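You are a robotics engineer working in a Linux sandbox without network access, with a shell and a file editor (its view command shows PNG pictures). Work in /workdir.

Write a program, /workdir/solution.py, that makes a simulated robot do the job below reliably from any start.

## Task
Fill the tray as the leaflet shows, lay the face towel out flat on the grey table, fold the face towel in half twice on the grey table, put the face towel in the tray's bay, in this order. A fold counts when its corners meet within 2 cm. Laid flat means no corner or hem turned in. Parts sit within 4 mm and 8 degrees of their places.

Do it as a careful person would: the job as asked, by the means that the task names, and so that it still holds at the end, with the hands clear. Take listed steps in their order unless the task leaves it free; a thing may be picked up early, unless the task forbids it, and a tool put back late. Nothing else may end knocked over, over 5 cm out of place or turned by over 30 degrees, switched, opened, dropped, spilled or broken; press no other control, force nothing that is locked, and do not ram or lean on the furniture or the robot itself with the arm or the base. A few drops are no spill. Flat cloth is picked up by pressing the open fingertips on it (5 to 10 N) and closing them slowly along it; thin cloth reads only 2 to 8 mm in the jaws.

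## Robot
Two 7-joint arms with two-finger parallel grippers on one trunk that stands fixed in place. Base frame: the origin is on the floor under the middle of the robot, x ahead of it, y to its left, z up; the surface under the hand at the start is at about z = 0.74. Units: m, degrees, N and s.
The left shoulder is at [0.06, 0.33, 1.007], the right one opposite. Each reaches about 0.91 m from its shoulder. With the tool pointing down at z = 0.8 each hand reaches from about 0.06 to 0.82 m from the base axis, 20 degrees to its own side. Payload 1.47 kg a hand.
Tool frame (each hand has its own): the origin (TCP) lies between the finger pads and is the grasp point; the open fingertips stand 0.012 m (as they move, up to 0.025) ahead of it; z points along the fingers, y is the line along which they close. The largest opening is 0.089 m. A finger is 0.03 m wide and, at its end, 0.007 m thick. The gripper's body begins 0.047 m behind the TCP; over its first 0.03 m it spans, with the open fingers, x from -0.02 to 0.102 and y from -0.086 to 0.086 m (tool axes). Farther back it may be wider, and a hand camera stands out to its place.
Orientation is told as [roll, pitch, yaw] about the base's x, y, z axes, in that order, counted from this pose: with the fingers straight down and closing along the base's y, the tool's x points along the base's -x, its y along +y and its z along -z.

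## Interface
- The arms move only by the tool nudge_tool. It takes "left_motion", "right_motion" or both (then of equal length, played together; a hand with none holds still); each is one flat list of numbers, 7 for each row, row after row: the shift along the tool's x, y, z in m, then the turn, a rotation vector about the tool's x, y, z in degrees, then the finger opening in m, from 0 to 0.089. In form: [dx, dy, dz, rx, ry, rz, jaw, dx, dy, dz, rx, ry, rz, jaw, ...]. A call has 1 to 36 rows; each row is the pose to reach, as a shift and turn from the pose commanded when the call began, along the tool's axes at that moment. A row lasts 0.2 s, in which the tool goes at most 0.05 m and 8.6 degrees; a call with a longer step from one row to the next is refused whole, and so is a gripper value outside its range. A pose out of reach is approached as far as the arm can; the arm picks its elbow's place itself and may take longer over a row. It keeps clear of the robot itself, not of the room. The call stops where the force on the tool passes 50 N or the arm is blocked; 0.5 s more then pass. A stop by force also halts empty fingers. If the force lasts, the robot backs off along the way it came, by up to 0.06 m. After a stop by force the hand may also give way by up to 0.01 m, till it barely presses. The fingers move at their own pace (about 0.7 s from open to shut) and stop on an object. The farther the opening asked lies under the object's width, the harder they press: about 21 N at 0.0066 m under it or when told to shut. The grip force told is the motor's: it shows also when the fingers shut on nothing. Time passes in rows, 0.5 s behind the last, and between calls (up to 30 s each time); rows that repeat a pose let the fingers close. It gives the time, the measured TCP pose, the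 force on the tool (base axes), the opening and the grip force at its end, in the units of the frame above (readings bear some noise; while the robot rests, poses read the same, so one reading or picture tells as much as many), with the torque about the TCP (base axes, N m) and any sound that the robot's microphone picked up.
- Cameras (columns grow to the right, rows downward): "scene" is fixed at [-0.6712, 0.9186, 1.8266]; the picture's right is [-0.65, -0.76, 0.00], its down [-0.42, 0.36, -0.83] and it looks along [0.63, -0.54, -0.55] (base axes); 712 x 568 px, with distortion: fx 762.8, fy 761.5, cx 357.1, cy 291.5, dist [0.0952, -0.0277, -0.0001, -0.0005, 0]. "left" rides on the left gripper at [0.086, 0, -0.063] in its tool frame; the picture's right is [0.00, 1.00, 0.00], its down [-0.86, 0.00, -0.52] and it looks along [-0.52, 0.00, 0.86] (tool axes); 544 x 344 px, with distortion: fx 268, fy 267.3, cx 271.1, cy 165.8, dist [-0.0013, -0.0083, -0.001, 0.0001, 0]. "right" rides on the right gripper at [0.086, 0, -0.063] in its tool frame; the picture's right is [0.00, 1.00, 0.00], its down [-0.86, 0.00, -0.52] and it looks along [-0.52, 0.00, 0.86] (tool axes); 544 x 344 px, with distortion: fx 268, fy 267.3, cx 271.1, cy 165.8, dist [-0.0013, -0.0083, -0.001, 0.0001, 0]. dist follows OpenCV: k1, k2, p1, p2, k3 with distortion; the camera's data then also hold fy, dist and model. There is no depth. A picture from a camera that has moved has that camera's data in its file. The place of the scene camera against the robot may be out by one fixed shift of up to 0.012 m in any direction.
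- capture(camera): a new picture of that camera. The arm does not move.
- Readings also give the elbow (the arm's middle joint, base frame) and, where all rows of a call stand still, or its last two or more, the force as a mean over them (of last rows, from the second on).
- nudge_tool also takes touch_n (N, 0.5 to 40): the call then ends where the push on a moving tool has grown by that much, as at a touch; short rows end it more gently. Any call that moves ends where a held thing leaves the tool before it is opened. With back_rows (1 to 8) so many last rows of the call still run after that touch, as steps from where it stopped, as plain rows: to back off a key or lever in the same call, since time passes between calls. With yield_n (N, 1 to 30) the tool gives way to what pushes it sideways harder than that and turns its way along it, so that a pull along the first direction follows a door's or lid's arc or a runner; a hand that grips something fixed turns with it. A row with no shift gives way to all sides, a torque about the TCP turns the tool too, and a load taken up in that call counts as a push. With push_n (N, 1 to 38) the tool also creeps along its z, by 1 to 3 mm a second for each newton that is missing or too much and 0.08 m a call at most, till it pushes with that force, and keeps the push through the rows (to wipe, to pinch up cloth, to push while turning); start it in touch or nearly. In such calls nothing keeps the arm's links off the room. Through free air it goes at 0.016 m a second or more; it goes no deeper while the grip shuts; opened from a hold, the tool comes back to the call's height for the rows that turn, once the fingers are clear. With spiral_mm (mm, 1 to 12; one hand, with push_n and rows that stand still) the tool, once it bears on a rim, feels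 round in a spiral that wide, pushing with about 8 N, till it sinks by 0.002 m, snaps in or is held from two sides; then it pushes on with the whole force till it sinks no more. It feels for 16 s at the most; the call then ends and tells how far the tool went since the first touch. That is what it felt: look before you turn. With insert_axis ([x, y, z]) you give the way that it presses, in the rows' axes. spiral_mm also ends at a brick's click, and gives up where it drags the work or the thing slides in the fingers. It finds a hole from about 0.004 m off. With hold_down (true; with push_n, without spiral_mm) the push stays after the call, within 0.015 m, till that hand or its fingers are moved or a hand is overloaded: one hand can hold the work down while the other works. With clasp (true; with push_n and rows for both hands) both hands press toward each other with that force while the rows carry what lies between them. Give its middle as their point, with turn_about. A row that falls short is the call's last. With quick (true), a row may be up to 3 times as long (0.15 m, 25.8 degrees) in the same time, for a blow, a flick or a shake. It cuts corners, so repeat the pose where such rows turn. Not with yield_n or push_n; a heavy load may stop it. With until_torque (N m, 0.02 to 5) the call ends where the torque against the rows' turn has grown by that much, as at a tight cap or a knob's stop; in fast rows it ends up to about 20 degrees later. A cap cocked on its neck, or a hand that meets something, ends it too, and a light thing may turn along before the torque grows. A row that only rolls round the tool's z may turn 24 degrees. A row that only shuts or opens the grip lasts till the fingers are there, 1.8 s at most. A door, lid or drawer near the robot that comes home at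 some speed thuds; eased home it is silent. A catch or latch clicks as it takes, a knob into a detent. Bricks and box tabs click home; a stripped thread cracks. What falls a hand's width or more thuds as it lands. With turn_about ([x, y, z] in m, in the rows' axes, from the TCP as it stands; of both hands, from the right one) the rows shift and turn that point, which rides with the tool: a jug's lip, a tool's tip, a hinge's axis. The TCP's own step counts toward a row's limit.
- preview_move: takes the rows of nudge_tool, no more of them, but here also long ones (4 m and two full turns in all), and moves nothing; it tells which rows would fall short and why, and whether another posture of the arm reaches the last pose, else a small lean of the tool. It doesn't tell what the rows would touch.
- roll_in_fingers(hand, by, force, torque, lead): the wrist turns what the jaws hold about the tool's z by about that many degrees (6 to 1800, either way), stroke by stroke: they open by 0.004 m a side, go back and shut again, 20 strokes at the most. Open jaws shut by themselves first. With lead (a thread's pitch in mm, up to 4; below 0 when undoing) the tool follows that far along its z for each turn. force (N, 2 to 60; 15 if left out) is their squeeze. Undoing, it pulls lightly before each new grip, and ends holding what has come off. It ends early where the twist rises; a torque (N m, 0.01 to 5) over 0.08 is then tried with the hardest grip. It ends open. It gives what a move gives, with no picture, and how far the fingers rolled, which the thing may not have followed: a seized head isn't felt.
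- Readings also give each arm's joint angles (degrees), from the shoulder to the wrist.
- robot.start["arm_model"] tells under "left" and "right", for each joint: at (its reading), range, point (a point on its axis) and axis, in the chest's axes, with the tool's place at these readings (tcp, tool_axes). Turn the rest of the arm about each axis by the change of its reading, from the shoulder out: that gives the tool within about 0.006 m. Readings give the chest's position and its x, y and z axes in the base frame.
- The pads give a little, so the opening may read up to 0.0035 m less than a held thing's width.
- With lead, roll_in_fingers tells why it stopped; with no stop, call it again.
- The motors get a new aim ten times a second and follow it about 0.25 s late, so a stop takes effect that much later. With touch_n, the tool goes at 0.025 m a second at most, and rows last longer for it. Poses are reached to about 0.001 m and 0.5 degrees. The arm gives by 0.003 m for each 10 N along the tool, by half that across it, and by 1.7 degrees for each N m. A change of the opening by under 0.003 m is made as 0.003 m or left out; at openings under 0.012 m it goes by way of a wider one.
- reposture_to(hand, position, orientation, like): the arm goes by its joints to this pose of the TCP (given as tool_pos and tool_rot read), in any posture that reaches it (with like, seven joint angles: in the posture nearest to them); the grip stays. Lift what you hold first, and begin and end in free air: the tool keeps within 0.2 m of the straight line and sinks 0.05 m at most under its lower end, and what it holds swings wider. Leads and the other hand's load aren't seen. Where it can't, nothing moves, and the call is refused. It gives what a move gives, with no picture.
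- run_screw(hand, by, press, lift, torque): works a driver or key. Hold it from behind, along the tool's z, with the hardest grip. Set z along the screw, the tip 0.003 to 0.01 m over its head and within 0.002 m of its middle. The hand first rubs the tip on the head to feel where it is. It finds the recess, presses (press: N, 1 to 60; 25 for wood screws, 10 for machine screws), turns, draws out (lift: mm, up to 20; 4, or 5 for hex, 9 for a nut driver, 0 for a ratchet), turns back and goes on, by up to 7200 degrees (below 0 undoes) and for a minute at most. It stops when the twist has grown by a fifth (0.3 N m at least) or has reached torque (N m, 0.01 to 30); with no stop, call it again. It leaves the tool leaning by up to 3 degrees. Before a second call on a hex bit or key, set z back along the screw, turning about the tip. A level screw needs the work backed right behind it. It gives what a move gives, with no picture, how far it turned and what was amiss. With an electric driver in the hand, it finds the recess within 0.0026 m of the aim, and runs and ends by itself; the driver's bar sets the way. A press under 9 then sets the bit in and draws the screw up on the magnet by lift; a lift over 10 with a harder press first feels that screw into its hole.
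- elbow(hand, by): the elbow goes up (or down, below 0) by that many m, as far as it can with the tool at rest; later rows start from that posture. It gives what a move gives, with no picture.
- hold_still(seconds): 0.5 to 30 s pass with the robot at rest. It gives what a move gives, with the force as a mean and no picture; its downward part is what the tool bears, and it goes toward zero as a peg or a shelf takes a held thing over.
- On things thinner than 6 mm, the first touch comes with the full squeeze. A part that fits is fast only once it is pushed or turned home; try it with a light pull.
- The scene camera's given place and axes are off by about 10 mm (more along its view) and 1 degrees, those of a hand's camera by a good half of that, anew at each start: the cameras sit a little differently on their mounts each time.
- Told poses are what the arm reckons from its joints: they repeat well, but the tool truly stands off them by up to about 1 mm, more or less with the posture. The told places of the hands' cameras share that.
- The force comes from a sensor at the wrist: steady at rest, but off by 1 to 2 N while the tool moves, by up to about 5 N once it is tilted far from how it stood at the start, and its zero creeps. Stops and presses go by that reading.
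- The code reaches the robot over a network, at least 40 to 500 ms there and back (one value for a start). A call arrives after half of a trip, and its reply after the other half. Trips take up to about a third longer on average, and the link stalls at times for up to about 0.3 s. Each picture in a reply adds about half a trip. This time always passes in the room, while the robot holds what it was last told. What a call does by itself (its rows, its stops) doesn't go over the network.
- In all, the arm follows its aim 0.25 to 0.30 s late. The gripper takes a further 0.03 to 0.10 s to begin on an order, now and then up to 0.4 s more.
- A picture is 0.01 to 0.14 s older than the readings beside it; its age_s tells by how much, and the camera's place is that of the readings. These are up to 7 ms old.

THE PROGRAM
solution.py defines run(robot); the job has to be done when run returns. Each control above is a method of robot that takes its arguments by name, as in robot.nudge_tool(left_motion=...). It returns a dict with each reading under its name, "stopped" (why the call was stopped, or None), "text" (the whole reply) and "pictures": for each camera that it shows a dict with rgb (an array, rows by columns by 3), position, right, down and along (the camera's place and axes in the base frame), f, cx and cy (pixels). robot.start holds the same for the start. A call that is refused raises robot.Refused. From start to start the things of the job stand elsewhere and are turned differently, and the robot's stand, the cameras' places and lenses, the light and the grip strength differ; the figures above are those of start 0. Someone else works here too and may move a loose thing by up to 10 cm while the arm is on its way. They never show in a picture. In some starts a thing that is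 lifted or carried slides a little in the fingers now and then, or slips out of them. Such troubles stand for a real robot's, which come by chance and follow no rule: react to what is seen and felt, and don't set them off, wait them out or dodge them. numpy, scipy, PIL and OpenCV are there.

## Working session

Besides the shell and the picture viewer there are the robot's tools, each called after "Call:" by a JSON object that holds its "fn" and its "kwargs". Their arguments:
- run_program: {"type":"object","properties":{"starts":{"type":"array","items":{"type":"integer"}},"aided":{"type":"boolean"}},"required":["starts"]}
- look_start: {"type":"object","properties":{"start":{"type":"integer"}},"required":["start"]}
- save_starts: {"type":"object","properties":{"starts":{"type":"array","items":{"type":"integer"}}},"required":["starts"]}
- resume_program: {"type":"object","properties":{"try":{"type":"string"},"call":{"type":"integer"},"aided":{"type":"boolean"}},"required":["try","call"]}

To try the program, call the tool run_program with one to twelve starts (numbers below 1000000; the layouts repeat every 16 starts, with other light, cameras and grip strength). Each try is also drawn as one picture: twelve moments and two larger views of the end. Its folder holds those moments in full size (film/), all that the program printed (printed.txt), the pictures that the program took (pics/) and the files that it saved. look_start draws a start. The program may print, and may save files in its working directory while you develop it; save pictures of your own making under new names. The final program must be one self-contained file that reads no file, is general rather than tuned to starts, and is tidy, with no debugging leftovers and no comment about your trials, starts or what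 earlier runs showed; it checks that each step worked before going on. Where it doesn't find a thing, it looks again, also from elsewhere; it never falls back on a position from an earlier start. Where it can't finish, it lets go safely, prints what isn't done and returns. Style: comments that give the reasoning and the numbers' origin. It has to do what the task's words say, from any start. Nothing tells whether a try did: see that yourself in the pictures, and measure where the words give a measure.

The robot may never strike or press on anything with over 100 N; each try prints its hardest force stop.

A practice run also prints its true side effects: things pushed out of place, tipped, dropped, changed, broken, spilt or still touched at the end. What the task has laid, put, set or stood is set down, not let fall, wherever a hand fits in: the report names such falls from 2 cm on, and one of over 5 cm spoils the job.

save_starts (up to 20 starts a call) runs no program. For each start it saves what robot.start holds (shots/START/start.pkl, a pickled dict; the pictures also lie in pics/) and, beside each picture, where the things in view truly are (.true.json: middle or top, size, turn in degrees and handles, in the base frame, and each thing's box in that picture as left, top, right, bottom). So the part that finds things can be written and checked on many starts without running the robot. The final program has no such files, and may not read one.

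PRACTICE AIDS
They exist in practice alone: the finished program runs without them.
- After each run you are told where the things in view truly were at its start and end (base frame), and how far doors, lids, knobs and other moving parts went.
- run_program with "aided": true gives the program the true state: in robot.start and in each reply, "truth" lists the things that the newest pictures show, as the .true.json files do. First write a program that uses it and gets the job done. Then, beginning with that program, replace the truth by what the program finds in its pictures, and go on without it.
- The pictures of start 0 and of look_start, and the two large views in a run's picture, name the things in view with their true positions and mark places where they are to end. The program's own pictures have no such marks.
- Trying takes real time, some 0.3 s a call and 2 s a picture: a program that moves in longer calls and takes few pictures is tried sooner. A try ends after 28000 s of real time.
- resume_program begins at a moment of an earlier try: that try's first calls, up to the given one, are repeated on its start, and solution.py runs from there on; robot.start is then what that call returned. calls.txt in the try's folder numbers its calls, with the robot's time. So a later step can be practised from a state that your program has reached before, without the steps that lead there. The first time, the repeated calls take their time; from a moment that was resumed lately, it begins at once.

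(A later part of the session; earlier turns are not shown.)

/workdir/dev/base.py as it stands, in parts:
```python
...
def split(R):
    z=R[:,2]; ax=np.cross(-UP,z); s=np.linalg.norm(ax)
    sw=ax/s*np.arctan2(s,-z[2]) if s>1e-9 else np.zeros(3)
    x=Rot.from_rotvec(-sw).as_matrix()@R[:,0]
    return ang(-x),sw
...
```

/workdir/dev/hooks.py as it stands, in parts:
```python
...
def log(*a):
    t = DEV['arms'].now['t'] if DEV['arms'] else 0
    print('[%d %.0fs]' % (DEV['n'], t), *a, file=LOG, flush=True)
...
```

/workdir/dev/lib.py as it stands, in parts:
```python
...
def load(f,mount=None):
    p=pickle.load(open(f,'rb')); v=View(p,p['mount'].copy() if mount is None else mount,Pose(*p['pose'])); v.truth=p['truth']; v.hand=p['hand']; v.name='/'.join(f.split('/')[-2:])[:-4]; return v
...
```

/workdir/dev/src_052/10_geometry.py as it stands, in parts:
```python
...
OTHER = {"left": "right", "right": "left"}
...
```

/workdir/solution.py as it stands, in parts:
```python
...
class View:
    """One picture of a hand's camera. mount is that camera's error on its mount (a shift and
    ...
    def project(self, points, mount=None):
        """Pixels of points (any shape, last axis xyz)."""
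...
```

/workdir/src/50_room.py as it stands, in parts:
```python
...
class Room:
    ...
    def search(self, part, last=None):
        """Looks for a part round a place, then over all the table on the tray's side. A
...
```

View /workdir/tmp/a.png

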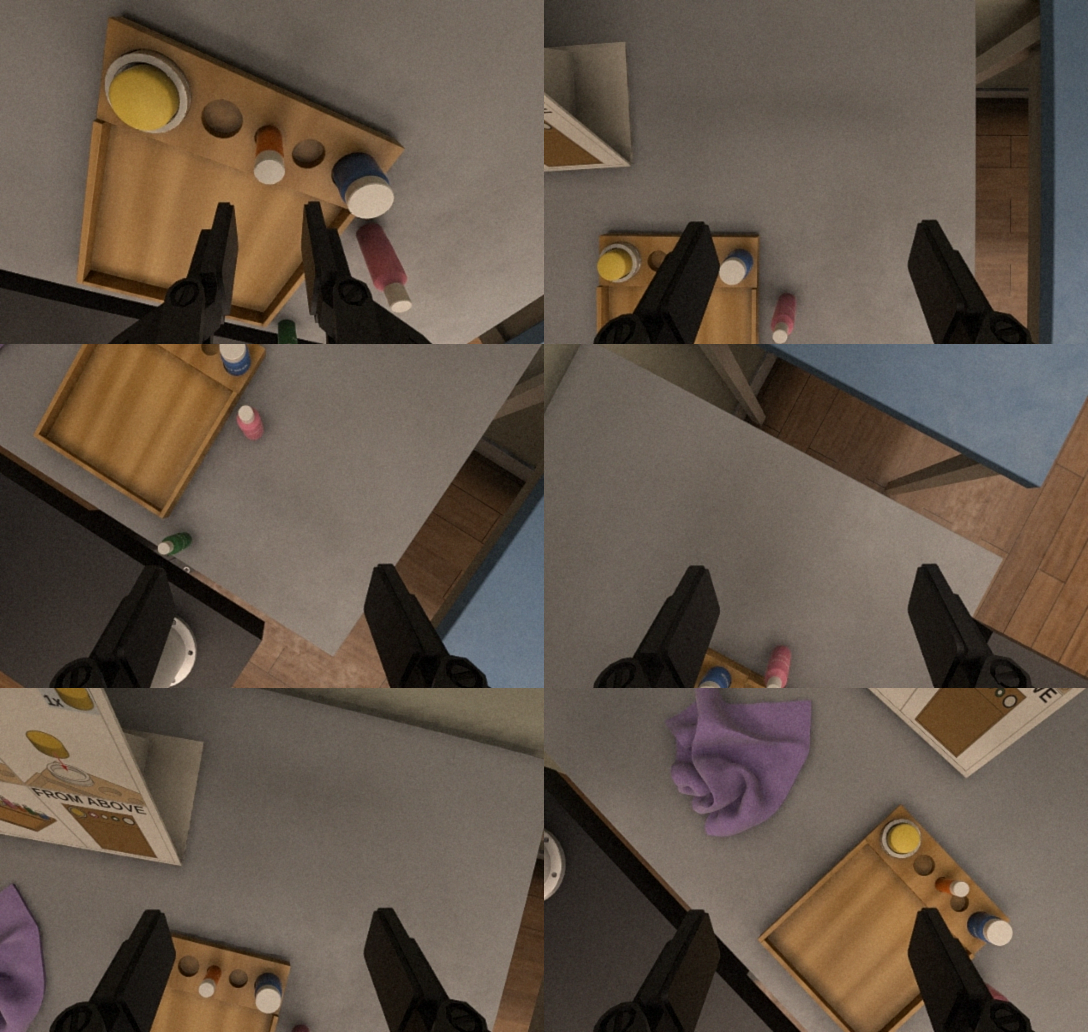

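```bash
cd /workdir; grep -E "^\[(2[1-4][0-9]) " runs/053_start1182/log.txt | cut -c1-260; grep -E "^23[3-9] " runs/053_start1182/joints.txt; sed -n 236,241p runs/053_start1182/calls.txt | cut -c1-300; grep -E "tray \[" runs/053_start1182/log.txt | cut -c1-120; echo; grep -E "^\[(5[0-3][0-9]) " runs/053_start1148/log.txt | cut -c1-260; grep -E "^52[2-9] " runs/053_start1148/joints.txt;grep -E "tray \[" runs/053_start1148/log.txt | cut -c1-120
```

```text
[212 455s]   quad [0.301, 0.218, 0.263, 0.305] stray 0.0165 share 0.817
[212 455s] LOOK 8 share 0.82 ('open', 0.82, 'sides', [0.26, 0.296, 0.297, 0.218])
[212 455s] pair 1.91 {'left': ([0.589, 0.232, 0.747], -63), 'right': ([0.441, 0.027, 0.742], 180)}
[217 475s]   pinch left end 0.0033 w 0.0045 corner2 [5.0, -10.0, 9.0]
[217 475s]   pinch right end 0.0035 w 0.0035 corner1 [2.0, -2.0, 14.0]
[219 484s]   stretched 0.281 [-0.5, -2.0, -0.4] [0.4, 3.7, -0.9] [0.004, 0.0032] corner2 [-0.0, -8.0, 12.0]
[225 502s] UNWIND right [-136.5, 72.6, 136.9, 147.4, -62.4, 76.8, 47.4]
[227 508s]   unwound right [-23.4, -19.3, -1.1, 122.4, -0.4, 76.8, 0.3]
[233 514s]   quad [0.298, 0.301, 0.296, 0.296] stray 0.0043 share 1.005
[233 514s] LOOK 9 share 1.00 ('open', 1.0, 'sides', [0.299, 0.295, 0.289, 0.294])
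[233 514s]   suits? 1.4 True [0.16, 0.0]
[233 514s] CYCLE
[238 527s] STOP stopped in row 7 (left hand): the force on the tool passed its limit at 50 N (the readings are from after the stop); the commanded pose is now the mea
[238 527s]   pinch left end 0.0022 w 0.0203 corner2 [-9.0, 22.0, 1.0]
[238 527s]   pinch right end 0.0056 w 0.0035 corner1 [-0.0, -16.0, 5.0]
[239 533s] FAIL first
[239 533s]   GIVE UP [0.0, 0.0032]
[247 546s]   quad [0.173, 0.3, 0.192, 0.293] stray 0.0058 share 0.612
[247 546s] LOOK 10 share 0.61 ('open', 0.62, 'sides', [0.298, 0.057, 0.288, 0.088])
[247 546s] pair 1.65 {'left': ([0.505, 0.473, 0.749], -23), 'right': ([0.589, 0.233, 0.747], 205)}
234 [-13.4, -46.3, -30.2, 167.3, -12.4, 55.1, -116.2] [29.1, 33.9, 49.8, 99.3, -36.1, 60.8, 0.9] [0.267, 0.46, 0.8776] [0.2753, 0.2049, 0.8771]
235 [-6.2, -24.7, -40.8, 173.0, -11.5, 28.4, -122.2] [32.7, 42.6, 44.0, 101.7, -44.8, 51.9, 6.9] [0.2695, 0.4608, 0.7849] [0.2742, 0.206, 0.7845]
236 [-1.3, -19.0, -45.0, 173.6, -7.9, 22.0, -125.3] [32.6, 42.6, 44.1, 101.7, -44.8, 51.9, 6.9] [0.2686, 0.4601, 0.7659] [0.2743, 0.206, 0.7848]
237 [-1.4, -19.2, -45.0, 173.6, -8.0, 22.1, -125.3] [33.7, 44.4, 42.4, 101.6, -46.2, 50.2, 7.8] [0.2686, 0.4602, 0.7663] [0.2751, 0.2063, 0.7668]
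238 [-3.4, -19.0, -43.0, 172.8, -10.0, 25.9, -121.8] [33.0, 45.0, 42.1, 99.9, -45.9, 50.4, 5.6] [0.2587, 0.4602, 0.7662] [0.2908, 0.2087, 0.7698]
239 [1.4, 26.5, -17.3, 115.8, 12.6, 38.3, -111.1] [31.5, 69.3, 36.9, 49.9, -38.6, 62.2, -30.2] [0.5691, 0.4676, 0.7846] [0.5564, 0.2158, 0.778]
236 522.7 s nudge_tool
237 524.6 s nudge_tool
238 526.7 s nudge_tool
239 533.2 s nudge_tool
240 534.8 s nudge_tool
241 536.8 s nudge_tool
[20 50s] tray [0.445, -0.166, 0.08] edge 0.24966094041191855 leaflet [0.652, 0.046, -2.0] {'soap dish': [0.513, -0.411, 

[503 1107s]   quad [0.297, 0.297, 0.299, 0.296] stray 0.0040 share 1.001
[503 1107s] LOOK 23 share 1.00 ('open', 1.0, 'sides', [0.297, 0.296, 0.292, 0.295])
[503 1107s]   suits? -3.2 True [0.45, 0.0]
[503 1107s] CYCLE
[508 1123s]   pinch left end 0.0087 w 0.0040 corner1 [0.0, 21.0, 4.0]
[508 1123s]   pinch right end 0.0031 w 0.0027 corner2 [-2.0, -17.0, -2.0]
[509 1130s]   end1 R [-9, 8, 2] L [-5, -7, 18]
[517 1141s] LOOK 24 share 0.51 ('open', 0.52, 'sides', [0.296, 0.012, 0.288, 0.011])
[517 1141s] FOLD1 R [-9, 6, 3] L [3, -3, 11]
[517 1141s]   VERDICT sides [151.0, 295.0, 146.0, 315.0] stray 4
[519 1144s]   CORNER F1 1 miss 12 true 11 top err [0.0, -1.0] stack err [0.0, 1.0]
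[521 1147s]   CORNER F1 2 miss 5 true 4 top err [-3.0, -2.0] stack err [0.0, -1.0]
[525 1155s]   pinch left end 0.0051 w 0.0092 corner2 [33.0, -17.0, 11.0]
[526 1161s] STOP stopped in row 25 (left hand): the arm was blocked (forearm on something outside); the commanded pose is now the measured one
[526 1161s]   end2 L2 [3, -3, 11] L3 [-16, -70, 95] L4 [-10, -88, 96] max 88
[528 1165s] STOP stopped in row 5 (left hand): the arm was blocked (forearm on something outside); the commanded pose is now the measured one
[534 1170s] LOOK 25 share 0.26 ('open', 0.26, 'sides', [0.139, 0.012, 0.08, 0.058])
[534 1170s] FOLD2 L2 [3, -3, 11] L3 [-14, -78, 33] L4 [-21, -135, 26] max 136
[534 1170s]   VERDICT sides [161.0, 155.0, 129.0, 154.0] stray 25
[534 1170s] REJECT second 0.297
[535 1172s] UNWIND left [-125.7, 41.1, 127.3, 147.5, -57.9, 38.7, 41.6]
[537 1178s]   unwound left [-0.5, -19.3, -0.2, 122.5, 0.0, 76.8, -0.2]
522 [-18.1, 38.0, 63.4, 102.3, -43.7, 72.7, 56.3] [-25.4, -45.0, 0.4, 152.8, 0.9, 43.1, -1.0] [0.5195, 0.0669, 0.8738] [0.3926, -0.4834, 1.0421]
523 [-14.3, 45.1, 56.0, 106.0, -51.8, 63.7, 61.3] [-25.4, -45.0, 0.5, 152.8, 0.9, 43.1, -0.9] [0.5184, 0.0685, 0.7854] [0.3928, -0.4831, 1.0421]
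524 [-13.0, 46.7, 53.9, 106.0, -53.2, 61.9, 62.2] [-25.3, -45.0, 0.5, 152.8, 0.9, 43.1, -0.9] [0.5191, 0.0682, 0.7667] [0.3928, -0.483, 1.0422]
525 [-16.8, 44.4, 54.1, 109.4, -53.1, 59.5, 60.6] [-25.3, -45.0, 0.5, 152.8, 0.9, 43.1, -0.9] [0.5216, 0.0922, 0.7691] [0.3926, -0.4831, 1.0421]
526 [-81.4, 72.5, 77.8, 115.6, -25.9, 58.9, 2.0] [-25.3, -45.0, 0.4, 152.8, 0.9, 43.1, -0.9] [0.5357, 0.3045, 0.8334] [0.3927, -0.4832, 1.0421]
527 [-81.2, 71.6, 79.0, 116.5, -25.2, 58.5, 3.2] [-25.3, -45.0, 0.5, 152.8, 0.9, 43.1, -0.9] [0.5352, 0.2954, 0.8441] [0.3928, -0.4831, 1.0421]
528 [-81.3, 71.2, 78.8, 115.2, -23.7, 60.8, 1.2] [-25.3, -45.0, 0.5, 152.8, 0.9, 43.1, -0.9] [0.5326, 0.3022, 0.8463] [0.3928, -0.4831, 1.0421]
529 [-108.4, 19.4, 102.6, 149.1, -57.7, 17.2, 42.6] [-25.3, -45.1, 0.6, 152.7, 0.9, 43.3, -0.8] [0.5022, 0.321, 0.8653] [0.3927, -0.4822, 1.043]
[20 48s] tray [0.444, -0.267, 0.004] edge 0.24624232438430238 leaflet [0.691, -0.089, 9.0] {'soap dish': [0.448, -0.489,
```

```bash
cd /workdir; ls runs/053_start1148/film runs/053_start1148/pics | head -30; python3 - <<'E'
import cv2,glob
fs=sorted(glob.glob('runs/053_start1148/film/*'))
print(fs)
ims=[cv2.imread(f) for f in (fs[0],fs[-3])]
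import numpy as np
cv2.imwrite('tmp/a.png',np.hstack(ims))
E
```

```text
runs/053_start1148/film:
00_0s.png
01_37s.png
02_92s.png
03_135s.png
04_197s.png
05_286s.png
06_460s.png
07_635s.png
08_785s.png
09_932s.png
10_1155s.png
11_1310s.png

runs/053_start1148/pics:
000_left.json
000_left.png
000_right.json
000_right.png
000_scene.json
000_scene.png
003_left.json
003_left.png
004_right.json
004_right.png
006_left.json
006_left.png
007_right.json
007_right.png
012_left.json
['runs/053_start1148/film/00_0s.png', 'runs/053_start1148/film/01_37s.png', 'runs/053_start1148/film/02_92s.png', 'runs/053_start1148/film/03_135s.png', 'runs/053_start1148/film/04_197s.png', 'runs/053_start1148/film/05_286s.png', 'runs/053_start1148/film/06_460s.png', 'runs/053_start1148/film/07_635s.png', 'runs/053_start1148/film/08_785s.png', 'runs/053_start1148/film/09_932s.png', 'runs/053_start1148/film/10_1155s.png', 'runs/053_start1148/film/11_1310s.png']
```

View /workdir/tmp/a.png

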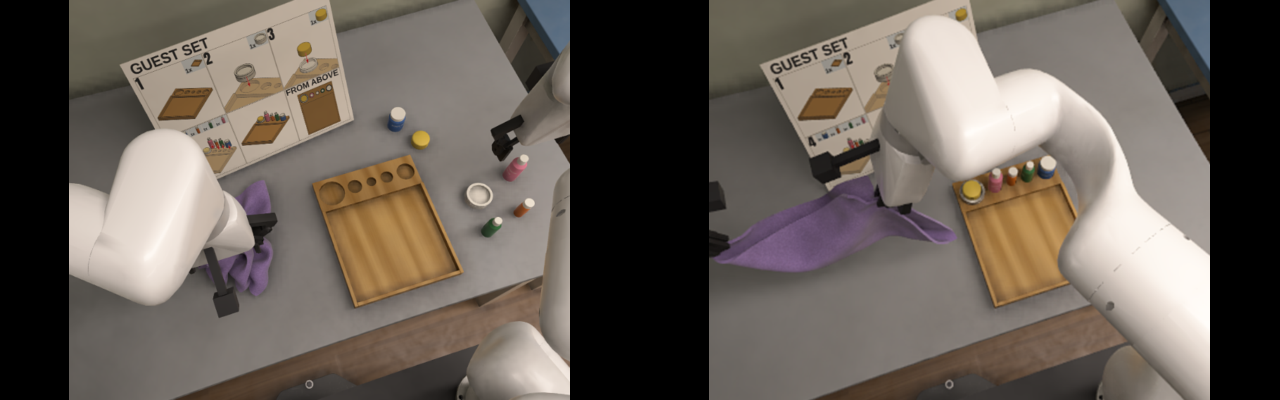

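```bash
cd /workdir; cat > dev/fk.py <<'E'
import pickle,numpy as np,glob
from scipy.spatial.transform import Rotation as R
st=pickle.load(open(sorted(glob.glob('/workdir/shots/*/start.pkl'))[0],'rb'))
M=st['arm_model']
def fk(hand,q):
    m=M[hand]; J=m['joints'] if 'joints' in m else m
    pts=[np.array(j['point'],float) for j in J]+[np.array(m['tcp'],float)]; ax=[np.array(j['axis'],float) for j in J]
    for i,j in enumerate(J):
        r=R.from_rotvec(ax[i]*(q[i]-j['at']),degrees=True)
        for k in range(i+1,len(pts)): pts[k]=pts[i]+r.apply(pts[k]-pts[i])
        for k in range(i+1,len(ax)): ax[k]=r.apply(ax[k])
    return np.array(pts)+[0,0,1.007]
if __name__=='__main__':
    print(M['left'])
    print(fk('left',[-81.4, 72.5, 77.8, 115.6, -25.9, 58.9, 2.0]).round(3))
    print(fk('left',[-16.8, 44.4, 54.1, 109.4, -53.1, 59.5, 60.6]).round(3))
E
python3 dev/fk.py; python3 - <<'E'
import cv2,numpy as np
a=cv2.imread('/workdir/runs/053_start1148/pics/000_scene.png'); cv2.imwrite('/workdir/tmp/a.png',a)
E
```

```text
{'at': [40.08, -12.61, -13.43, 118.86, -3.1, 73.34, -152.25], 'range': [[-175.0, 175.0], [-116.0, 118.0], [-175.0, 175.0], [-3.0, 181.0], [-175.0, 175.0], [-95.0, 178.0], [-175.0, 175.0]], 'point': [[0.06, 0.33, 0.0], [0.06, 0.33, 0.0], [0.011, 0.3712, 0.2859], [0.057, 0.3484, 0.2971], [0.3688, 0.1886, 0.2736], [0.3688, 0.1886, 0.2736], [0.4362, 0.1531, 0.1768]], 'axis': [[0.0, 0.0, -1.0], [0.6438, 0.7652, 0.0], [0.1671, -0.1406, -0.9759], [0.4527, 0.8902, -0.0507], [-0.8477, 0.4473, 0.285], [0.467, 0.8843, 0.0012], [-0.002, -0.0003, 1.0]], 'slides': [False, False, False, False, False, False, False], 'tcp': [0.4365, 0.1531, 0.027], 'tool_axes': [[-1.0, 0.0016, -0.002], [0.0016, 1.0, 0.0003], [0.002, 0.0003, -1.0]]}Traceback (most recent call last):
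  File "/workdir/dev/fk.py", line 15, in <module>
    print(fk('left',[-81.4, 72.5, 77.8, 115.6, -25.9, 58.9, 2.0]).round(3))
          ~~^^^^^^^^^^^^^^^^^^^^^^^^^^^^^^^^^^^^^^^^^^^^^^^^^^^^^
  File "/workdir/dev/fk.py", line 7, in fk
    pts=[np.array(j['point'],float) for j in J]+[np.array(m['tcp'],float)]; ax=[np.array(j['axis'],float) for j in J]
                  ~^^^^^^^^^
TypeError: string indices must be integers, not 'str'
```

View /workdir/tmp/a.png

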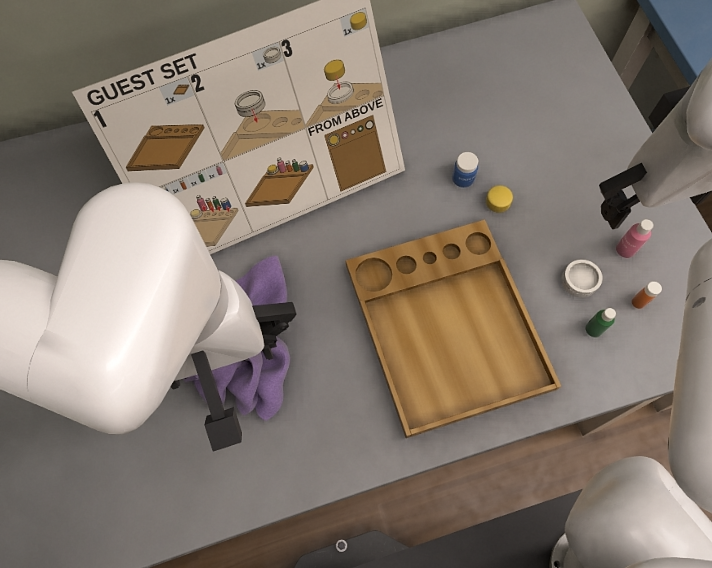

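```bash
cd /workdir; cat > dev/fk.py <<'E'
import pickle,numpy as np,glob
from scipy.spatial.transform import Rotation as R
st=pickle.load(open(sorted(glob.glob('/workdir/shots/*/start.pkl'))[0],'rb'))
M=st['arm_model']
def fk(hand,q):
    m=M[hand]
    pts=[np.array(p,float) for p in m['point']]+[np.array(m['tcp'],float)]; ax=[np.array(a,float) for a in m['axis']]
    for i in range(7):
        r=R.from_rotvec(ax[i]*(q[i]-m['at'][i]),degrees=True)
        for k in range(i+1,len(pts)): pts[k]=pts[i]+r.apply(pts[k]-pts[i])
        for k in range(i+1,len(ax)): ax[k]=r.apply(ax[k])
    return np.array(pts)+[0,0,1.007]
if __name__=='__main__':
    print(fk('left',[-81.4, 72.5, 77.8, 115.6, -25.9, 58.9, 2.0]).round(3))
    print(fk('left',[-16.8, 44.4, 54.1, 109.4, -53.1, 59.5, 60.6]).round(3))
E
python3 dev/fk.py; grep -l "forearm" runs/*/log.txt; grep -h "forearm" runs/*/log.txt | cut -c1-120; python3 - <<'E'
import pickle,glob,cv2,numpy as np
fs=sorted(glob.glob('/workdir/runs/053_start1148/p*_left.pkl'))
fs=[fs[0],fs[1]]+[f for f in fs if 519<=int(f.split('/p')[-1][:3])<=534][:4]
ims=[cv2.cvtColor(np.asarray(pickle.load(open(f,'rb'))['rgb']),cv2.COLOR_RGB2BGR) for f in fs]
while len(ims)%2: ims.append(ims[0]*0)
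cv2.imwrite('/workdir/tmp/a.png',np.vstack([np.hstack(ims[i:i+2]) for i in range(0,len(ims),2)]))
p=pickle.load(open(fs[0],'rb'))
for k,t in p['truth'].items(): print(k,str(t)[:200])
E
```

```text
[[0.06  0.33  1.007]
 [0.06  0.33  1.007]
 [0.102 0.606 1.095]
 [0.153 0.602 1.085]
 [0.476 0.5   0.992]
 [0.476 0.5   0.992]
 [0.545 0.418 0.931]
 [0.536 0.305 0.833]]
[[0.06  0.33  1.007]
 [0.06  0.33  1.007]
 [0.256 0.389 1.216]
 [0.29  0.355 1.195]
 [0.484 0.118 1.023]
 [0.484 0.118 1.023]
 [0.518 0.067 0.916]
 [0.521 0.092 0.769]]
runs/015_start14/log.txt
runs/053_start1148/log.txt
[76 158s] STOP stopped in row 8 (right hand): the arm was blocked (forearm on something outside); the commanded pose is 
[526 1161s] STOP stopped in row 25 (left hand): the arm was blocked (forearm on something outside); the commanded pose i
[528 1165s] STOP stopped in row 5 (left hand): the arm was blocked (forearm on something outside); the commanded pose is
small soap dish {'name': 'small soap dish', 'centre': [0.449, -0.489, 0.751], 'size': [0.056, 0.056, 0.022], 'yaw': -14.0, 'tilt': 0, 'foot_top_z': [0.74, 0.762]}
bath foam bottle {'name': 'bath foam bottle', 'centre': [0.477, -0.58, 0.782], 'size': [0.03, 0.03, 0.085], 'yaw': 180.0, 'tilt': 0, 'foot_top_z': [0.74, 0.825]}
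lip balm stick {'name': 'lip balm stick', 'centre': [0.389, -0.558, 0.771], 'size': [0.02, 0.02, 0.062], 'yaw': 37.0, 'tilt': 0, 'foot_top_z': [0.74, 0.802]}
body oil bottle {'name': 'body oil bottle', 'centre': [0.37, -0.476, 0.776], 'size': [0.026, 0.026, 0.072], 'yaw': 45.0, 'tilt': 0, 'foot_top_z': [0.74, 0.812]}
foot soak jar {'name': 'foot soak jar', 'centre': [0.682, -0.385, 0.766], 'size': [0.038, 0.038, 0.052], 'yaw': -78.0, 'tilt': 0, 'foot_top_z': [0.74, 0.792]}
round guest soap {'name': 'round guest soap', 'centre': [0.62, -0.423, 0.751], 'size': [0.041, 0.041, 0.023], 'yaw': 89.0, 'tilt': 0, 'foot_top_z': [0.74, 0.763]}
face towel {'name': 'face towel', 'centre': [0.507, 0.048, 0.759], 'corners': [[0.432, 0.107, 0.748], [0.401, 0.011, 0.745], [0.63, -0.044, 0.743], [0.571, 0.157, 0.745]], 'top_z': 0.795, 'own_corners': [[0.474,
grey table {'name': 'grey table', 'top': [0.62, -0.041, 0.74], 'size': [1.34, 0.72], 'yaw': 90.0}
tray's bay {'name': "tray's bay", 'top': [0.411, -0.267, 0.746], 'size': [0.22, 0.206], 'yaw': 90.0}
leaflet {'name': 'leaflet', 'centre': [0.788, -0.074, 0.873], 'size': [0.42, 0.193, 0.265], 'yaw': -81.0, 'tilt': 0, 'foot_top_z': [0.74, 1.005]}
guest tray {'name': 'guest tray', 'centre': [0.445, -0.266, 0.751], 'size': [0.236, 0.29, 0.022], 'yaw': -90.0, 'tilt': 0, 'foot_top_z': [0.74, 0.762]}
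```

View /workdir/tmp/a.png

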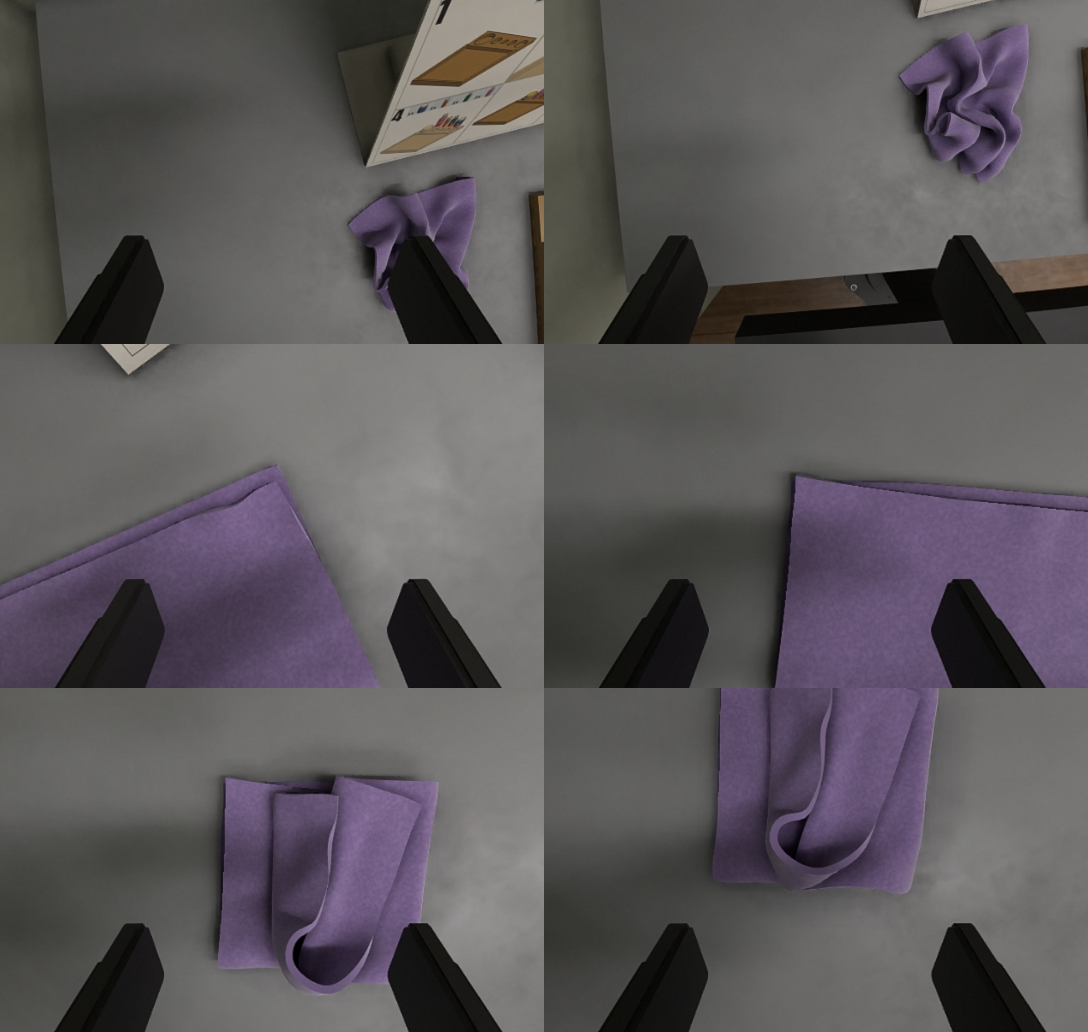

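```bash
cd /workdir; cat > tmp/u8.py <<'E'
import sys,glob,re,ast,numpy as np
sys.path[:0]=['/workdir/dev']
from fk import fk
for d in sorted(glob.glob('/workdir/runs/%s_start*'%sys.argv[1])):
    L=open(d+'/log.txt').read(); m=re.search(r'tray (\[.*?\]) edge',L)
    if not m: continue
    ty=ast.literal_eval(m[1])[1]
    P=[];N=[];Q=[]
    for l in open(d+'/joints.txt'):
        n=int(l.split()[0]); a=[ast.literal_eval(x) for x in re.findall(r'\[.*?\]',l)]
        P.append(fk('left',a[0])); Q.append(fk('right',a[1])); N.append(n)
    P=np.array(P); Q=np.array(Q)
    print(d[-9:],'table end %.2f'%(ty+.895),*['%s %.2f@%d'%(nm,P[:,k,1].max(),N[P[:,k,1].argmax()]) for nm,k in (('elbow',3),('wrist',4),('flange',6),('tcp',7))], '| min z elbow L %.2f R %.2f wrist L %.2f R %.2f'%(P[:,3,2].min(),Q[:,3,2].min(),P[:,4,2].min(),Q[:,4,2].min()))
E
python3 tmp/u8.py 053; grep -E "^(1[4-9]|2[0-9]) " runs/053_start1148/joints.txt
```

```text
start1008 table end 0.78 elbow 0.38@7 wrist 0.53@14 flange 0.58@41 tcp 0.63@41 | min z elbow L 1.22 R 1.15 wrist L 1.03 R 1.02
start1025 table end 0.78 elbow 0.58@141 wrist 0.62@405 flange 0.58@405 tcp 0.63@24 | min z elbow L 1.08 R 1.03 wrist L 0.98 R 0.98
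start1042 table end 0.68 elbow 0.56@476 wrist 0.54@14 flange 0.58@255 tcp 0.63@255 | min z elbow L 1.01 R 1.07 wrist L 0.94 R 0.99
start1060 table end 0.73 elbow 0.47@154 wrist 0.63@232 flange 0.60@232 tcp 0.63@539 | min z elbow L 1.08 R 1.04 wrist L 0.98 R 0.98
start1078 table end 0.83 elbow 0.50@514 wrist 0.67@514 flange 0.62@514 tcp 0.63@17 | min z elbow L 1.02 R 1.01 wrist L 0.96 R 0.92
start1096 table end 0.73 elbow 0.52@364 wrist 0.54@523 flange 0.58@14 tcp 0.63@46 | min z elbow L 1.08 R 1.04 wrist L 0.95 R 0.97
start1113 table end 0.73 elbow 0.45@199 wrist 0.55@199 flange 0.58@14 tcp 0.63@14 | min z elbow L 1.07 R 1.03 wrist L 0.98 R 0.98
start1130 table end 0.73 elbow 0.53@126 wrist 0.67@503 flange 0.63@503 tcp 0.63@602 | min z elbow L 1.15 R 1.05 wrist L 0.97 R 0.98
start1148 table end 0.63 elbow 0.60@526 wrist 0.59@300 flange 0.58@334 tcp 0.63@334 | min z elbow L 1.01 R 1.07 wrist L 0.98 R 0.98
start1165 table end 0.73 elbow 0.52@527 wrist 0.54@174 flange 0.58@563 tcp 0.63@72 | min z elbow L 1.07 R 1.08 wrist L 0.96 R 0.98
start1182 table end 0.73 elbow 0.51@146 wrist 0.67@493 flange 0.64@493 tcp 0.63@23 | min z elbow L 1.10 R 1.04 wrist L 0.98 R 0.98
start1199 table end 0.83 elbow 0.48@337 wrist 0.67@454 flange 0.63@454 tcp 0.63@364 | min z elbow L 1.04 R 1.01 wrist L 0.97 R 0.94
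14 [10.7, -39.9, -45.3, 139.4, -46.0, 45.8, 33.5] [-44.0, -47.2, 16.4, 152.2, 20.1, 45.7, -15.4] [0.3907, 0.6324, 1.0432] [0.392, -0.4824, 1.0428]
15 [10.7, -39.9, -45.3, 139.4, -46.0, 45.7, 33.6] [-13.3, -2.2, 2.2, 130.7, 37.0, 59.8, -115.5] [0.3909, 0.6321, 1.043] [0.4914, -0.3076, 0.9214]
17 [10.7, -39.9, -45.3, 139.4, -46.0, 45.7, 33.5] [-25.0, -4.2, 51.9, 131.2, -33.7, 58.0, 113.1] [0.3909, 0.6321, 1.0431] [0.4793, -0.2288, 0.9222]
19 [10.7, -39.9, -45.3, 139.5, -46.0, 45.7, 33.5] [-9.3, -4.3, 18.3, 152.4, 4.5, 14.7, -3.3] [0.391, 0.632, 1.043] [0.4777, -0.2696, 0.8385]
21 [10.7, -39.9, -45.3, 139.5, -46.0, 45.7, 33.5] [-24.0, -2.0, 1.6, 136.2, 0.3, 45.5, -0.3] [0.3909, 0.632, 1.0431] [0.4473, -0.4896, 0.872]
23 [10.7, -39.9, -45.3, 139.5, -46.0, 45.7, 33.5] [-23.9, -1.6, 1.7, 135.4, 0.2, 46.3, 0.0] [0.3909, 0.632, 1.0431] [0.4493, -0.4884, 0.8727]
25 [10.7, -39.9, -45.3, 139.5, -46.0, 45.7, 33.5] [-23.7, 8.7, 1.3, 138.7, -0.2, 33.0, 0.1] [0.3908, 0.6321, 1.043] [0.4491, -0.4897, 0.795]
26 [10.7, -39.9, -45.3, 139.5, -46.0, 45.7, 33.5] [-23.4, 11.3, 1.1, 139.8, -0.8, 28.7, 0.7] [0.3909, 0.632, 1.043] [0.4481, -0.4891, 0.775]
27 [10.7, -39.9, -45.3, 139.5, -46.0, 45.7, 33.5] [-23.4, 11.3, 1.1, 139.7, -0.7, 28.7, 0.7] [0.3909, 0.632, 1.0431] [0.4484, -0.4892, 0.7752]
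28 [10.6, -39.9, -45.3, 139.5, -46.0, 45.7, 33.5] [-3.1, 19.8, 21.0, 117.0, -10.3, 45.0, 7.3] [0.3908, 0.632, 1.0431] [0.5517, -0.1825, 0.8306]
```

Call:
{"fn": "look_start", "kwargs": {"start": 12}}

```text
t: 0.0
left_tool_pos: [0.4625, -0.0148, 1.0308]
left_tool_rot: [0.0, 0.0, 0.0]
left_ft_force: [0.0, 0.0, 0.0]
left_wrist_torque: [0.0, 0.0, 0.0]
left_width: 0.0887
left_gripper_force: 0.0
left_joint angles: [30.6, 10.3, 11.1, 94.0, -2.1, 75.9, -137.9]
left_elbow: [0.1431, 0.2692, 1.286]
right_tool_pos: [0.4426, -0.332, 1.0449]
right_tool_rot: [0.0, 0.0, 0.0]
right_ft_force: [0.0, 0.0, 0.0]
right_wrist_torque: [0.0, 0.0, 0.0]
right_width: 0.0887
right_gripper_force: 0.1
right_joint angles: [79.2, -45.8, -56.2, 120.4, -36.6, 89.5, -146.5]
right_elbow: [0.0679, -0.5249, 1.232]
chest position: [0.0, -0.0, 1.0072]
chest axes: [[1.0, 0.0004, 0.0], [-0.0004, 1.0, 0.0], [0.0, 0.0, 1.0]]
pictures: runs/054_start12/pics/000_scene.png, runs/054_start12/pics/000_right.png, runs/054_start12/pics/000_left.png
```

```bash
cd /workdir; cat > tmp/u9.py <<'E'
import sys,glob,re,ast,numpy as np
sys.path[:0]=['/workdir/dev']
from fk import fk
for d in sorted(glob.glob('/workdir/runs/%s_start*'%sys.argv[1])):
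    L=open(d+'/log.txt').read()
    try: J={int(l.split()[0]):[ast.literal_eval(x) for x in re.findall(r'\[.*?\]',l)] for l in open(d+'/joints.txt')}
    except Exception: continue
    ends=[int(n) for n in re.findall(r'\[(\d+) \d+s\]   end2',L)]
    for n in ends:
        a,b=fk('left',J[n-1][0]),fk('left',J[n][0])
        print(d[-9:],n,'elbow',a[3].round(2),b[3].round(2),'wrist',b[4].round(2),np.round(J[n-1][0]).astype(int),np.round(J[n][0]).astype(int))
    for n in J:
        e=fk('left',J[n][0])
        if e[3,1]>.49 and not any(0<=n-m<=2 for m in ends): print('     OTHER',d[-9:],n,e[3].round(2),e[7].round(2),np.round(J[n][0]).astype(int))
E
python3 tmp/u9.py 053
```

```text
start1025 256 elbow [0.25 0.25 1.23] [0.28 0.45 1.17] wrist [0.54 0.57 0.98] [ 23  32  -1 107 -13  44  29] [-30  46   5  91  40  76 -50]
start1025 403 elbow [0.25 0.25 1.22] [0.28 0.45 1.17] wrist [0.54 0.57 0.98] [ 23  34  -2 104 -12  46  29] [-30  46   6  91  41  75 -49]
start1025 593 elbow [0.23 0.22 1.22] [0.29 0.41 1.18] wrist [0.54 0.55 0.98] [ 38  33 -14 107  -2  44  24] [-18  44  -9  94  50  79 -55]
     OTHER start1025 108 [-0.09  0.5   1.2 ] [0.35 0.22 0.98] [ 44 -60 -17 165 -32  51  38]
     OTHER start1025 128 [-0.1   0.5   1.18] [0.34 0.25 0.98] [ 43 -63 -19 165 -34  57  40]
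     OTHER start1025 137 [0.06 0.55 1.2 ] [0.45 0.41 1.11] [ 77 -53 -61 104 -26  97 -70]
     OTHER start1025 138 [0.05 0.56 1.2 ] [0.45 0.46 1.11] [ 77 -55 -64  99 -29 101 -76]
     OTHER start1025 140 [0.26 0.49 1.16] [0.71 0.48 1.07] [129 -58 -96  50 -44  93 -88]
     OTHER start1025 141 [-0.05  0.58  1.11] [0.36 0.48 0.77] [ 55 -68 -96 144 -59  65 -83]
     OTHER start1025 142 [-0.05  0.58  1.11] [0.35 0.48 0.77] [ 55 -68 -96 143 -59  65 -83]
     OTHER start1025 143 [-0.09  0.56  1.13] [0.34 0.48 0.88] [ 45 -68 -75 143 -45  78 -85]
     OTHER start1025 152 [-0.1   0.49  1.2 ] [0.33 0.23 0.98] [ 42 -60 -15 163 -26  58  35]
     OTHER start1025 315 [-0.    0.54  1.21] [0.45 0.3  0.99] [-117   53  130  149  -56   55   41]
     OTHER start1025 316 [0.06 0.5  1.25] [0.44 0.3  1.05] [-103   40  127  121  -31   86   29]
     OTHER start1025 610 [0.19 0.51 1.21] [0.4  0.11 0.8 ] [-68  44  78 150 -20  21  19]
start1042 222 elbow [0.29 0.24 1.18] [0.24 0.48 1.18] wrist [0.52 0.46 0.97] [ 19  45  18  86 -25  58  48] [-48  46  39 108  28  51 -35]
start1042 367 elbow [0.28 0.2  1.16] [0.28 0.43 1.18] wrist [0.57 0.46 0.97] [ 30  48   0  78 -10  58  34] [-26  45  16  95  42  63 -42]
start1042 474 elbow [0.31 0.25 1.15] [0.24 0.56 1.09] wrist [0.53 0.44 0.94] [ 10  53  38  81 -42  66  54] [-62  70  64 105 -14  50  -7]
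start1060 230 elbow [0.16 0.09 1.16] [0.32 0.34 1.14] wrist [0.53 0.58 0.99] [ 77  54 -64 110  48  55 -11] [  6  55 -48  93  71 100 -66]
start1060 345 elbow [0.24 0.25 1.23] [0.27 0.44 1.19] wrist [0.53 0.55 0.98] [ 22  32   2 108 -15  45  33] [-30  43   8  96  40  73 -50]
start1078 191 elbow [0.3  0.2  1.12] [0.33 0.45 1.06] wrist [0.63 0.6  0.97] [ 35  59 -34  68  22  62   3] [-22  70 -10  48  54  87 -48]
start1078 381 elbow [0.31 0.26 1.16] [0.32 0.47 1.05] wrist [0.64 0.57 0.96] [ 13  50  12  76 -22  59  27] [-34  72  30  50  17  83 -30]
start1078 512 elbow [0.31 0.26 1.15] [0.31 0.49 1.07] wrist [0.61 0.62 0.96] [ 15  51   0  73 -11  58  24] [-36  68  18  54  29  82 -32]
start1096 187 elbow [0.27 0.18 1.15] [0.31 0.4  1.15] wrist [0.61 0.47 0.97] [ 37  50 -12  76   0  58  26] [-18  51   5  82  46  73 -42]
start1096 362 elbow [0.31 0.25 1.15] [0.27 0.52 1.11] wrist [0.58 0.48 0.95] [ 12  52  27  77 -34  63  44] [-51  64  52  90   3  58 -19]
start1096 521 elbow [0.28 0.19 1.15] [0.3  0.42 1.17] wrist [0.58 0.49 0.97] [33 51 -9 75 -2 59 29] [-22  48   7  89  47  69 -43]
start1113 163 elbow [0.24 0.12 1.13] [0.33 0.34 1.13] wrist [0.62 0.48 0.98] [ 57  58 -43  77  30  62   8] [  2  57 -28  77  66  89 -50]
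start1130 174 elbow [0.19 0.22 1.25] [0.3  0.4  1.17] wrist [0.52 0.59 0.99] [ 46  26 -25 122   2  37  16] [-11  46 -24  93  53  89 -64]
start1130 289 elbow [0.26 0.3  1.22] [0.24 0.52 1.15] wrist [0.53 0.58 0.97] [  1  34  24 107 -31  48  41] [-54  52  36  93  17  68 -37]
start1130 501 elbow [0.22 0.29 1.25] [0.26 0.47 1.18] wrist [0.5  0.61 0.98] [ 11  24   8 121 -21  40  32] [-37  44   6  95  36  78 -54]
     OTHER start1130 98 [-0.06  0.5   1.22] [0.35 0.17 0.98] [ 51 -53 -17 162 -33  47  40]
     OTHER start1130 116 [0.   0.52 1.23] [0.4  0.34 0.88] [ 60 -46 -64 152 -47  57 -92]
     OTHER start1130 117 [0.06 0.51 1.25] [0.4  0.34 0.79] [ 72 -36 -85 156 -57  38 -89]
     OTHER start1130 118 [0.09 0.5  1.25] [0.4  0.34 0.77] [ 82 -32 -97 155 -61  32 -85]
     OTHER start1130 119 [0.09 0.5  1.25] [0.4  0.34 0.77] [ 81 -32 -96 155 -61  31 -85]
     OTHER start1130 120 [0.11 0.5  1.25] [0.42 0.33 0.77] [  89  -32 -100  152  -60   32  -84]
     OTHER start1130 121 [0.04 0.5  1.25] [0.45 0.35 1.11] [ 68 -39 -58 110 -13  88 -75]
     OTHER start1130 122 [0.04 0.5  1.25] [0.45 0.38 1.11] [ 67 -39 -60 108 -14  90 -78]
     OTHER start1130 125 [-0.01  0.53  1.22] [0.35 0.43 0.78] [ 56 -43 -95 152 -39  45 -92]
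     OTHER start1130 126 [-0.01  0.53  1.22] [0.35 0.43 0.78] [ 56 -43 -95 152 -39  46 -92]
     OTHER start1130 127 [-0.08  0.5   1.21] [0.33 0.43 0.88] [ 36 -51 -68 151 -30  65 -92]
start1148 207 elbow [0.23 0.25 1.24] [0.27 0.43 1.19] wrist [0.53 0.53 0.98] [ 24  30   4 112 -16  44  34] [-28  41   6  99  41  73 -52]
start1148 298 elbow [0.23 0.26 1.24] [0.27 0.44 1.19] wrist [0.53 0.54 0.98] [ 22  27   6 116 -18  42  33] [-29  42   6  98  39  74 -53]
start1148 526 elbow [0.29 0.35 1.19] [0.15 0.6  1.08] wrist [0.48 0.5  0.99] [-17  44  54 109 -53  60  61] [-81  72  78 116 -26  59   2]
     OTHER start1148 137 [-0.07  0.49  1.22] [0.32 0.16 0.99] [ 49 -55 -10 162 -23  52  35]
     OTHER start1148 146 [0.09 0.5  1.25] [0.45 0.2  1.11] [ 85 -40 -55 113 -15  81 -55]
     OTHER start1148 147 [0.07 0.52 1.24] [0.45 0.25 1.11] [ 81 -44 -55 113 -18  84 -58]
     OTHER start1148 150 [0.06 0.52 1.23] [0.35 0.27 0.78] [ 74 -39 -90 164 -44  29 -64]
     OTHER start1148 151 [0.06 0.52 1.23] [0.35 0.27 0.78] [ 74 -39 -90 164 -44  29 -64]
     OTHER start1148 152 [-0.04  0.55  1.18] [0.33 0.27 0.88] [ 54 -58 -60 163 -34  56 -61]
     OTHER start1148 264 [-0.01  0.49  1.25] [0.45 0.28 0.98] [-125   44  136  149  -45   47   33]
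     OTHER start1148 535 [-0.    0.49  1.25] [0.5  0.34 0.98] [-126   41  127  148  -58   39   42]
start1165 172 elbow [0.24 0.18 1.19] [0.29 0.37 1.19] wrist [0.56 0.49 0.98] [ 45  42 -20  94   6  51  24] [ -8  43 -12  96  56  77 -53]
start1165 310 elbow [0.24 0.18 1.19] [0.29 0.38 1.19] wrist [0.56 0.47 0.98] [ 43  43 -16  89   3  53  27] [-10  42  -8  97  55  74 -51]
start1165 527 elbow [0.29 0.26 1.18] [0.25 0.52 1.14] wrist [0.55 0.49 0.96] [ 11  45  26  89 -33  58  46] [-53  57  48  98  10  57 -26]
start1182 312 elbow [0.23 0.25 1.24] [0.27 0.44 1.19] wrist [0.54 0.52 0.98] [ 23  30   6 111 -18  44  34] [-29  43  10  97  38  73 -50]
start1182 491 elbow [0.21 0.25 1.25] [0.28 0.43 1.18] wrist [0.5  0.62 0.99] [ 33  24 -16 123  -6  37  22] [-21  44 -16  95  49  85 -62]
     OTHER start1182 146 [0.19 0.51 1.2 ] [0.57 0.46 0.78] [ 115  -44 -124  113  -47   51  -73]
     OTHER start1182 147 [0.21 0.51 1.19] [0.59 0.46 0.78] [ 118  -46 -126  108  -47   52  -73]
     OTHER start1182 148 [0.18 0.49 1.23] [0.59 0.46 0.88] [ 112  -37 -116  106  -38   62  -78]
start1199 335 elbow [0.28 0.25 1.18] [0.32 0.47 1.06] wrist [0.63 0.62 0.97] [22 44 -7 88 -6 51 16] [-31  70  10  47  33  89 -41]
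start1199 452 elbow [0.26 0.12 1.09] [0.34 0.43 1.04] wrist [0.62 0.63 0.98] [ 57  70 -67  81  56  69 -14] [-14  76 -41  45  78 106 -46]
start1199 595 elbow [0.21 0.09 1.11] [0.34 0.37 1.09] wrist [0.6  0.58 0.98] [ 67  65 -66  92  53  64 -12] [ -1  65 -45  70  76 103 -56]
```

```bash
cd /workdir; cat > tmp/u10.py <<'E'
import sys,glob,pickle,re,ast,numpy as np,cv2
sys.path[:0]=['/workdir','/workdir/dev']
import solution as S
ims=[]
for d in sorted(glob.glob('/workdir/runs/053_start*')):
    ty=ast.literal_eval(re.search(r'tray (\[.*?\]) edge',open(d+'/log.txt').read())[1])[1]
    fs=sorted(glob.glob(d+'/p*_left.pkl'))
    p=pickle.load(open(fs[1],'rb')); m=pickle.load(open(fs[-1],'rb'))['mount']; v=S.View(p,m,None)
    im=cv2.cvtColor(np.asarray(p['rgb']),cv2.COLOR_RGB2BGR).copy(); im=np.clip(im*1.5,0,255).astype(np.uint8)
    for dy,col in ((.895,(0,0,255)),(.935,(0,255,255)),(.975,(255,0,0))):
        for x in np.arange(-.3,.4,.03): cv2.circle(im,tuple(int(a) for a in v.project([x,ty+dy,0])),1,col,-1)
    cv2.putText(im,d[-4:]+' %.2f'%ty,(200,20),0,.6,(0,255,255),2)
    ims.append(im[:,:360])
cv2.imwrite('/workdir/tmp/a.png',np.vstack([np.hstack(ims[i:i+4]) for i in range(0,12,4)]))
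E
python3 tmp/u10.py
```

```text
(no output)
```

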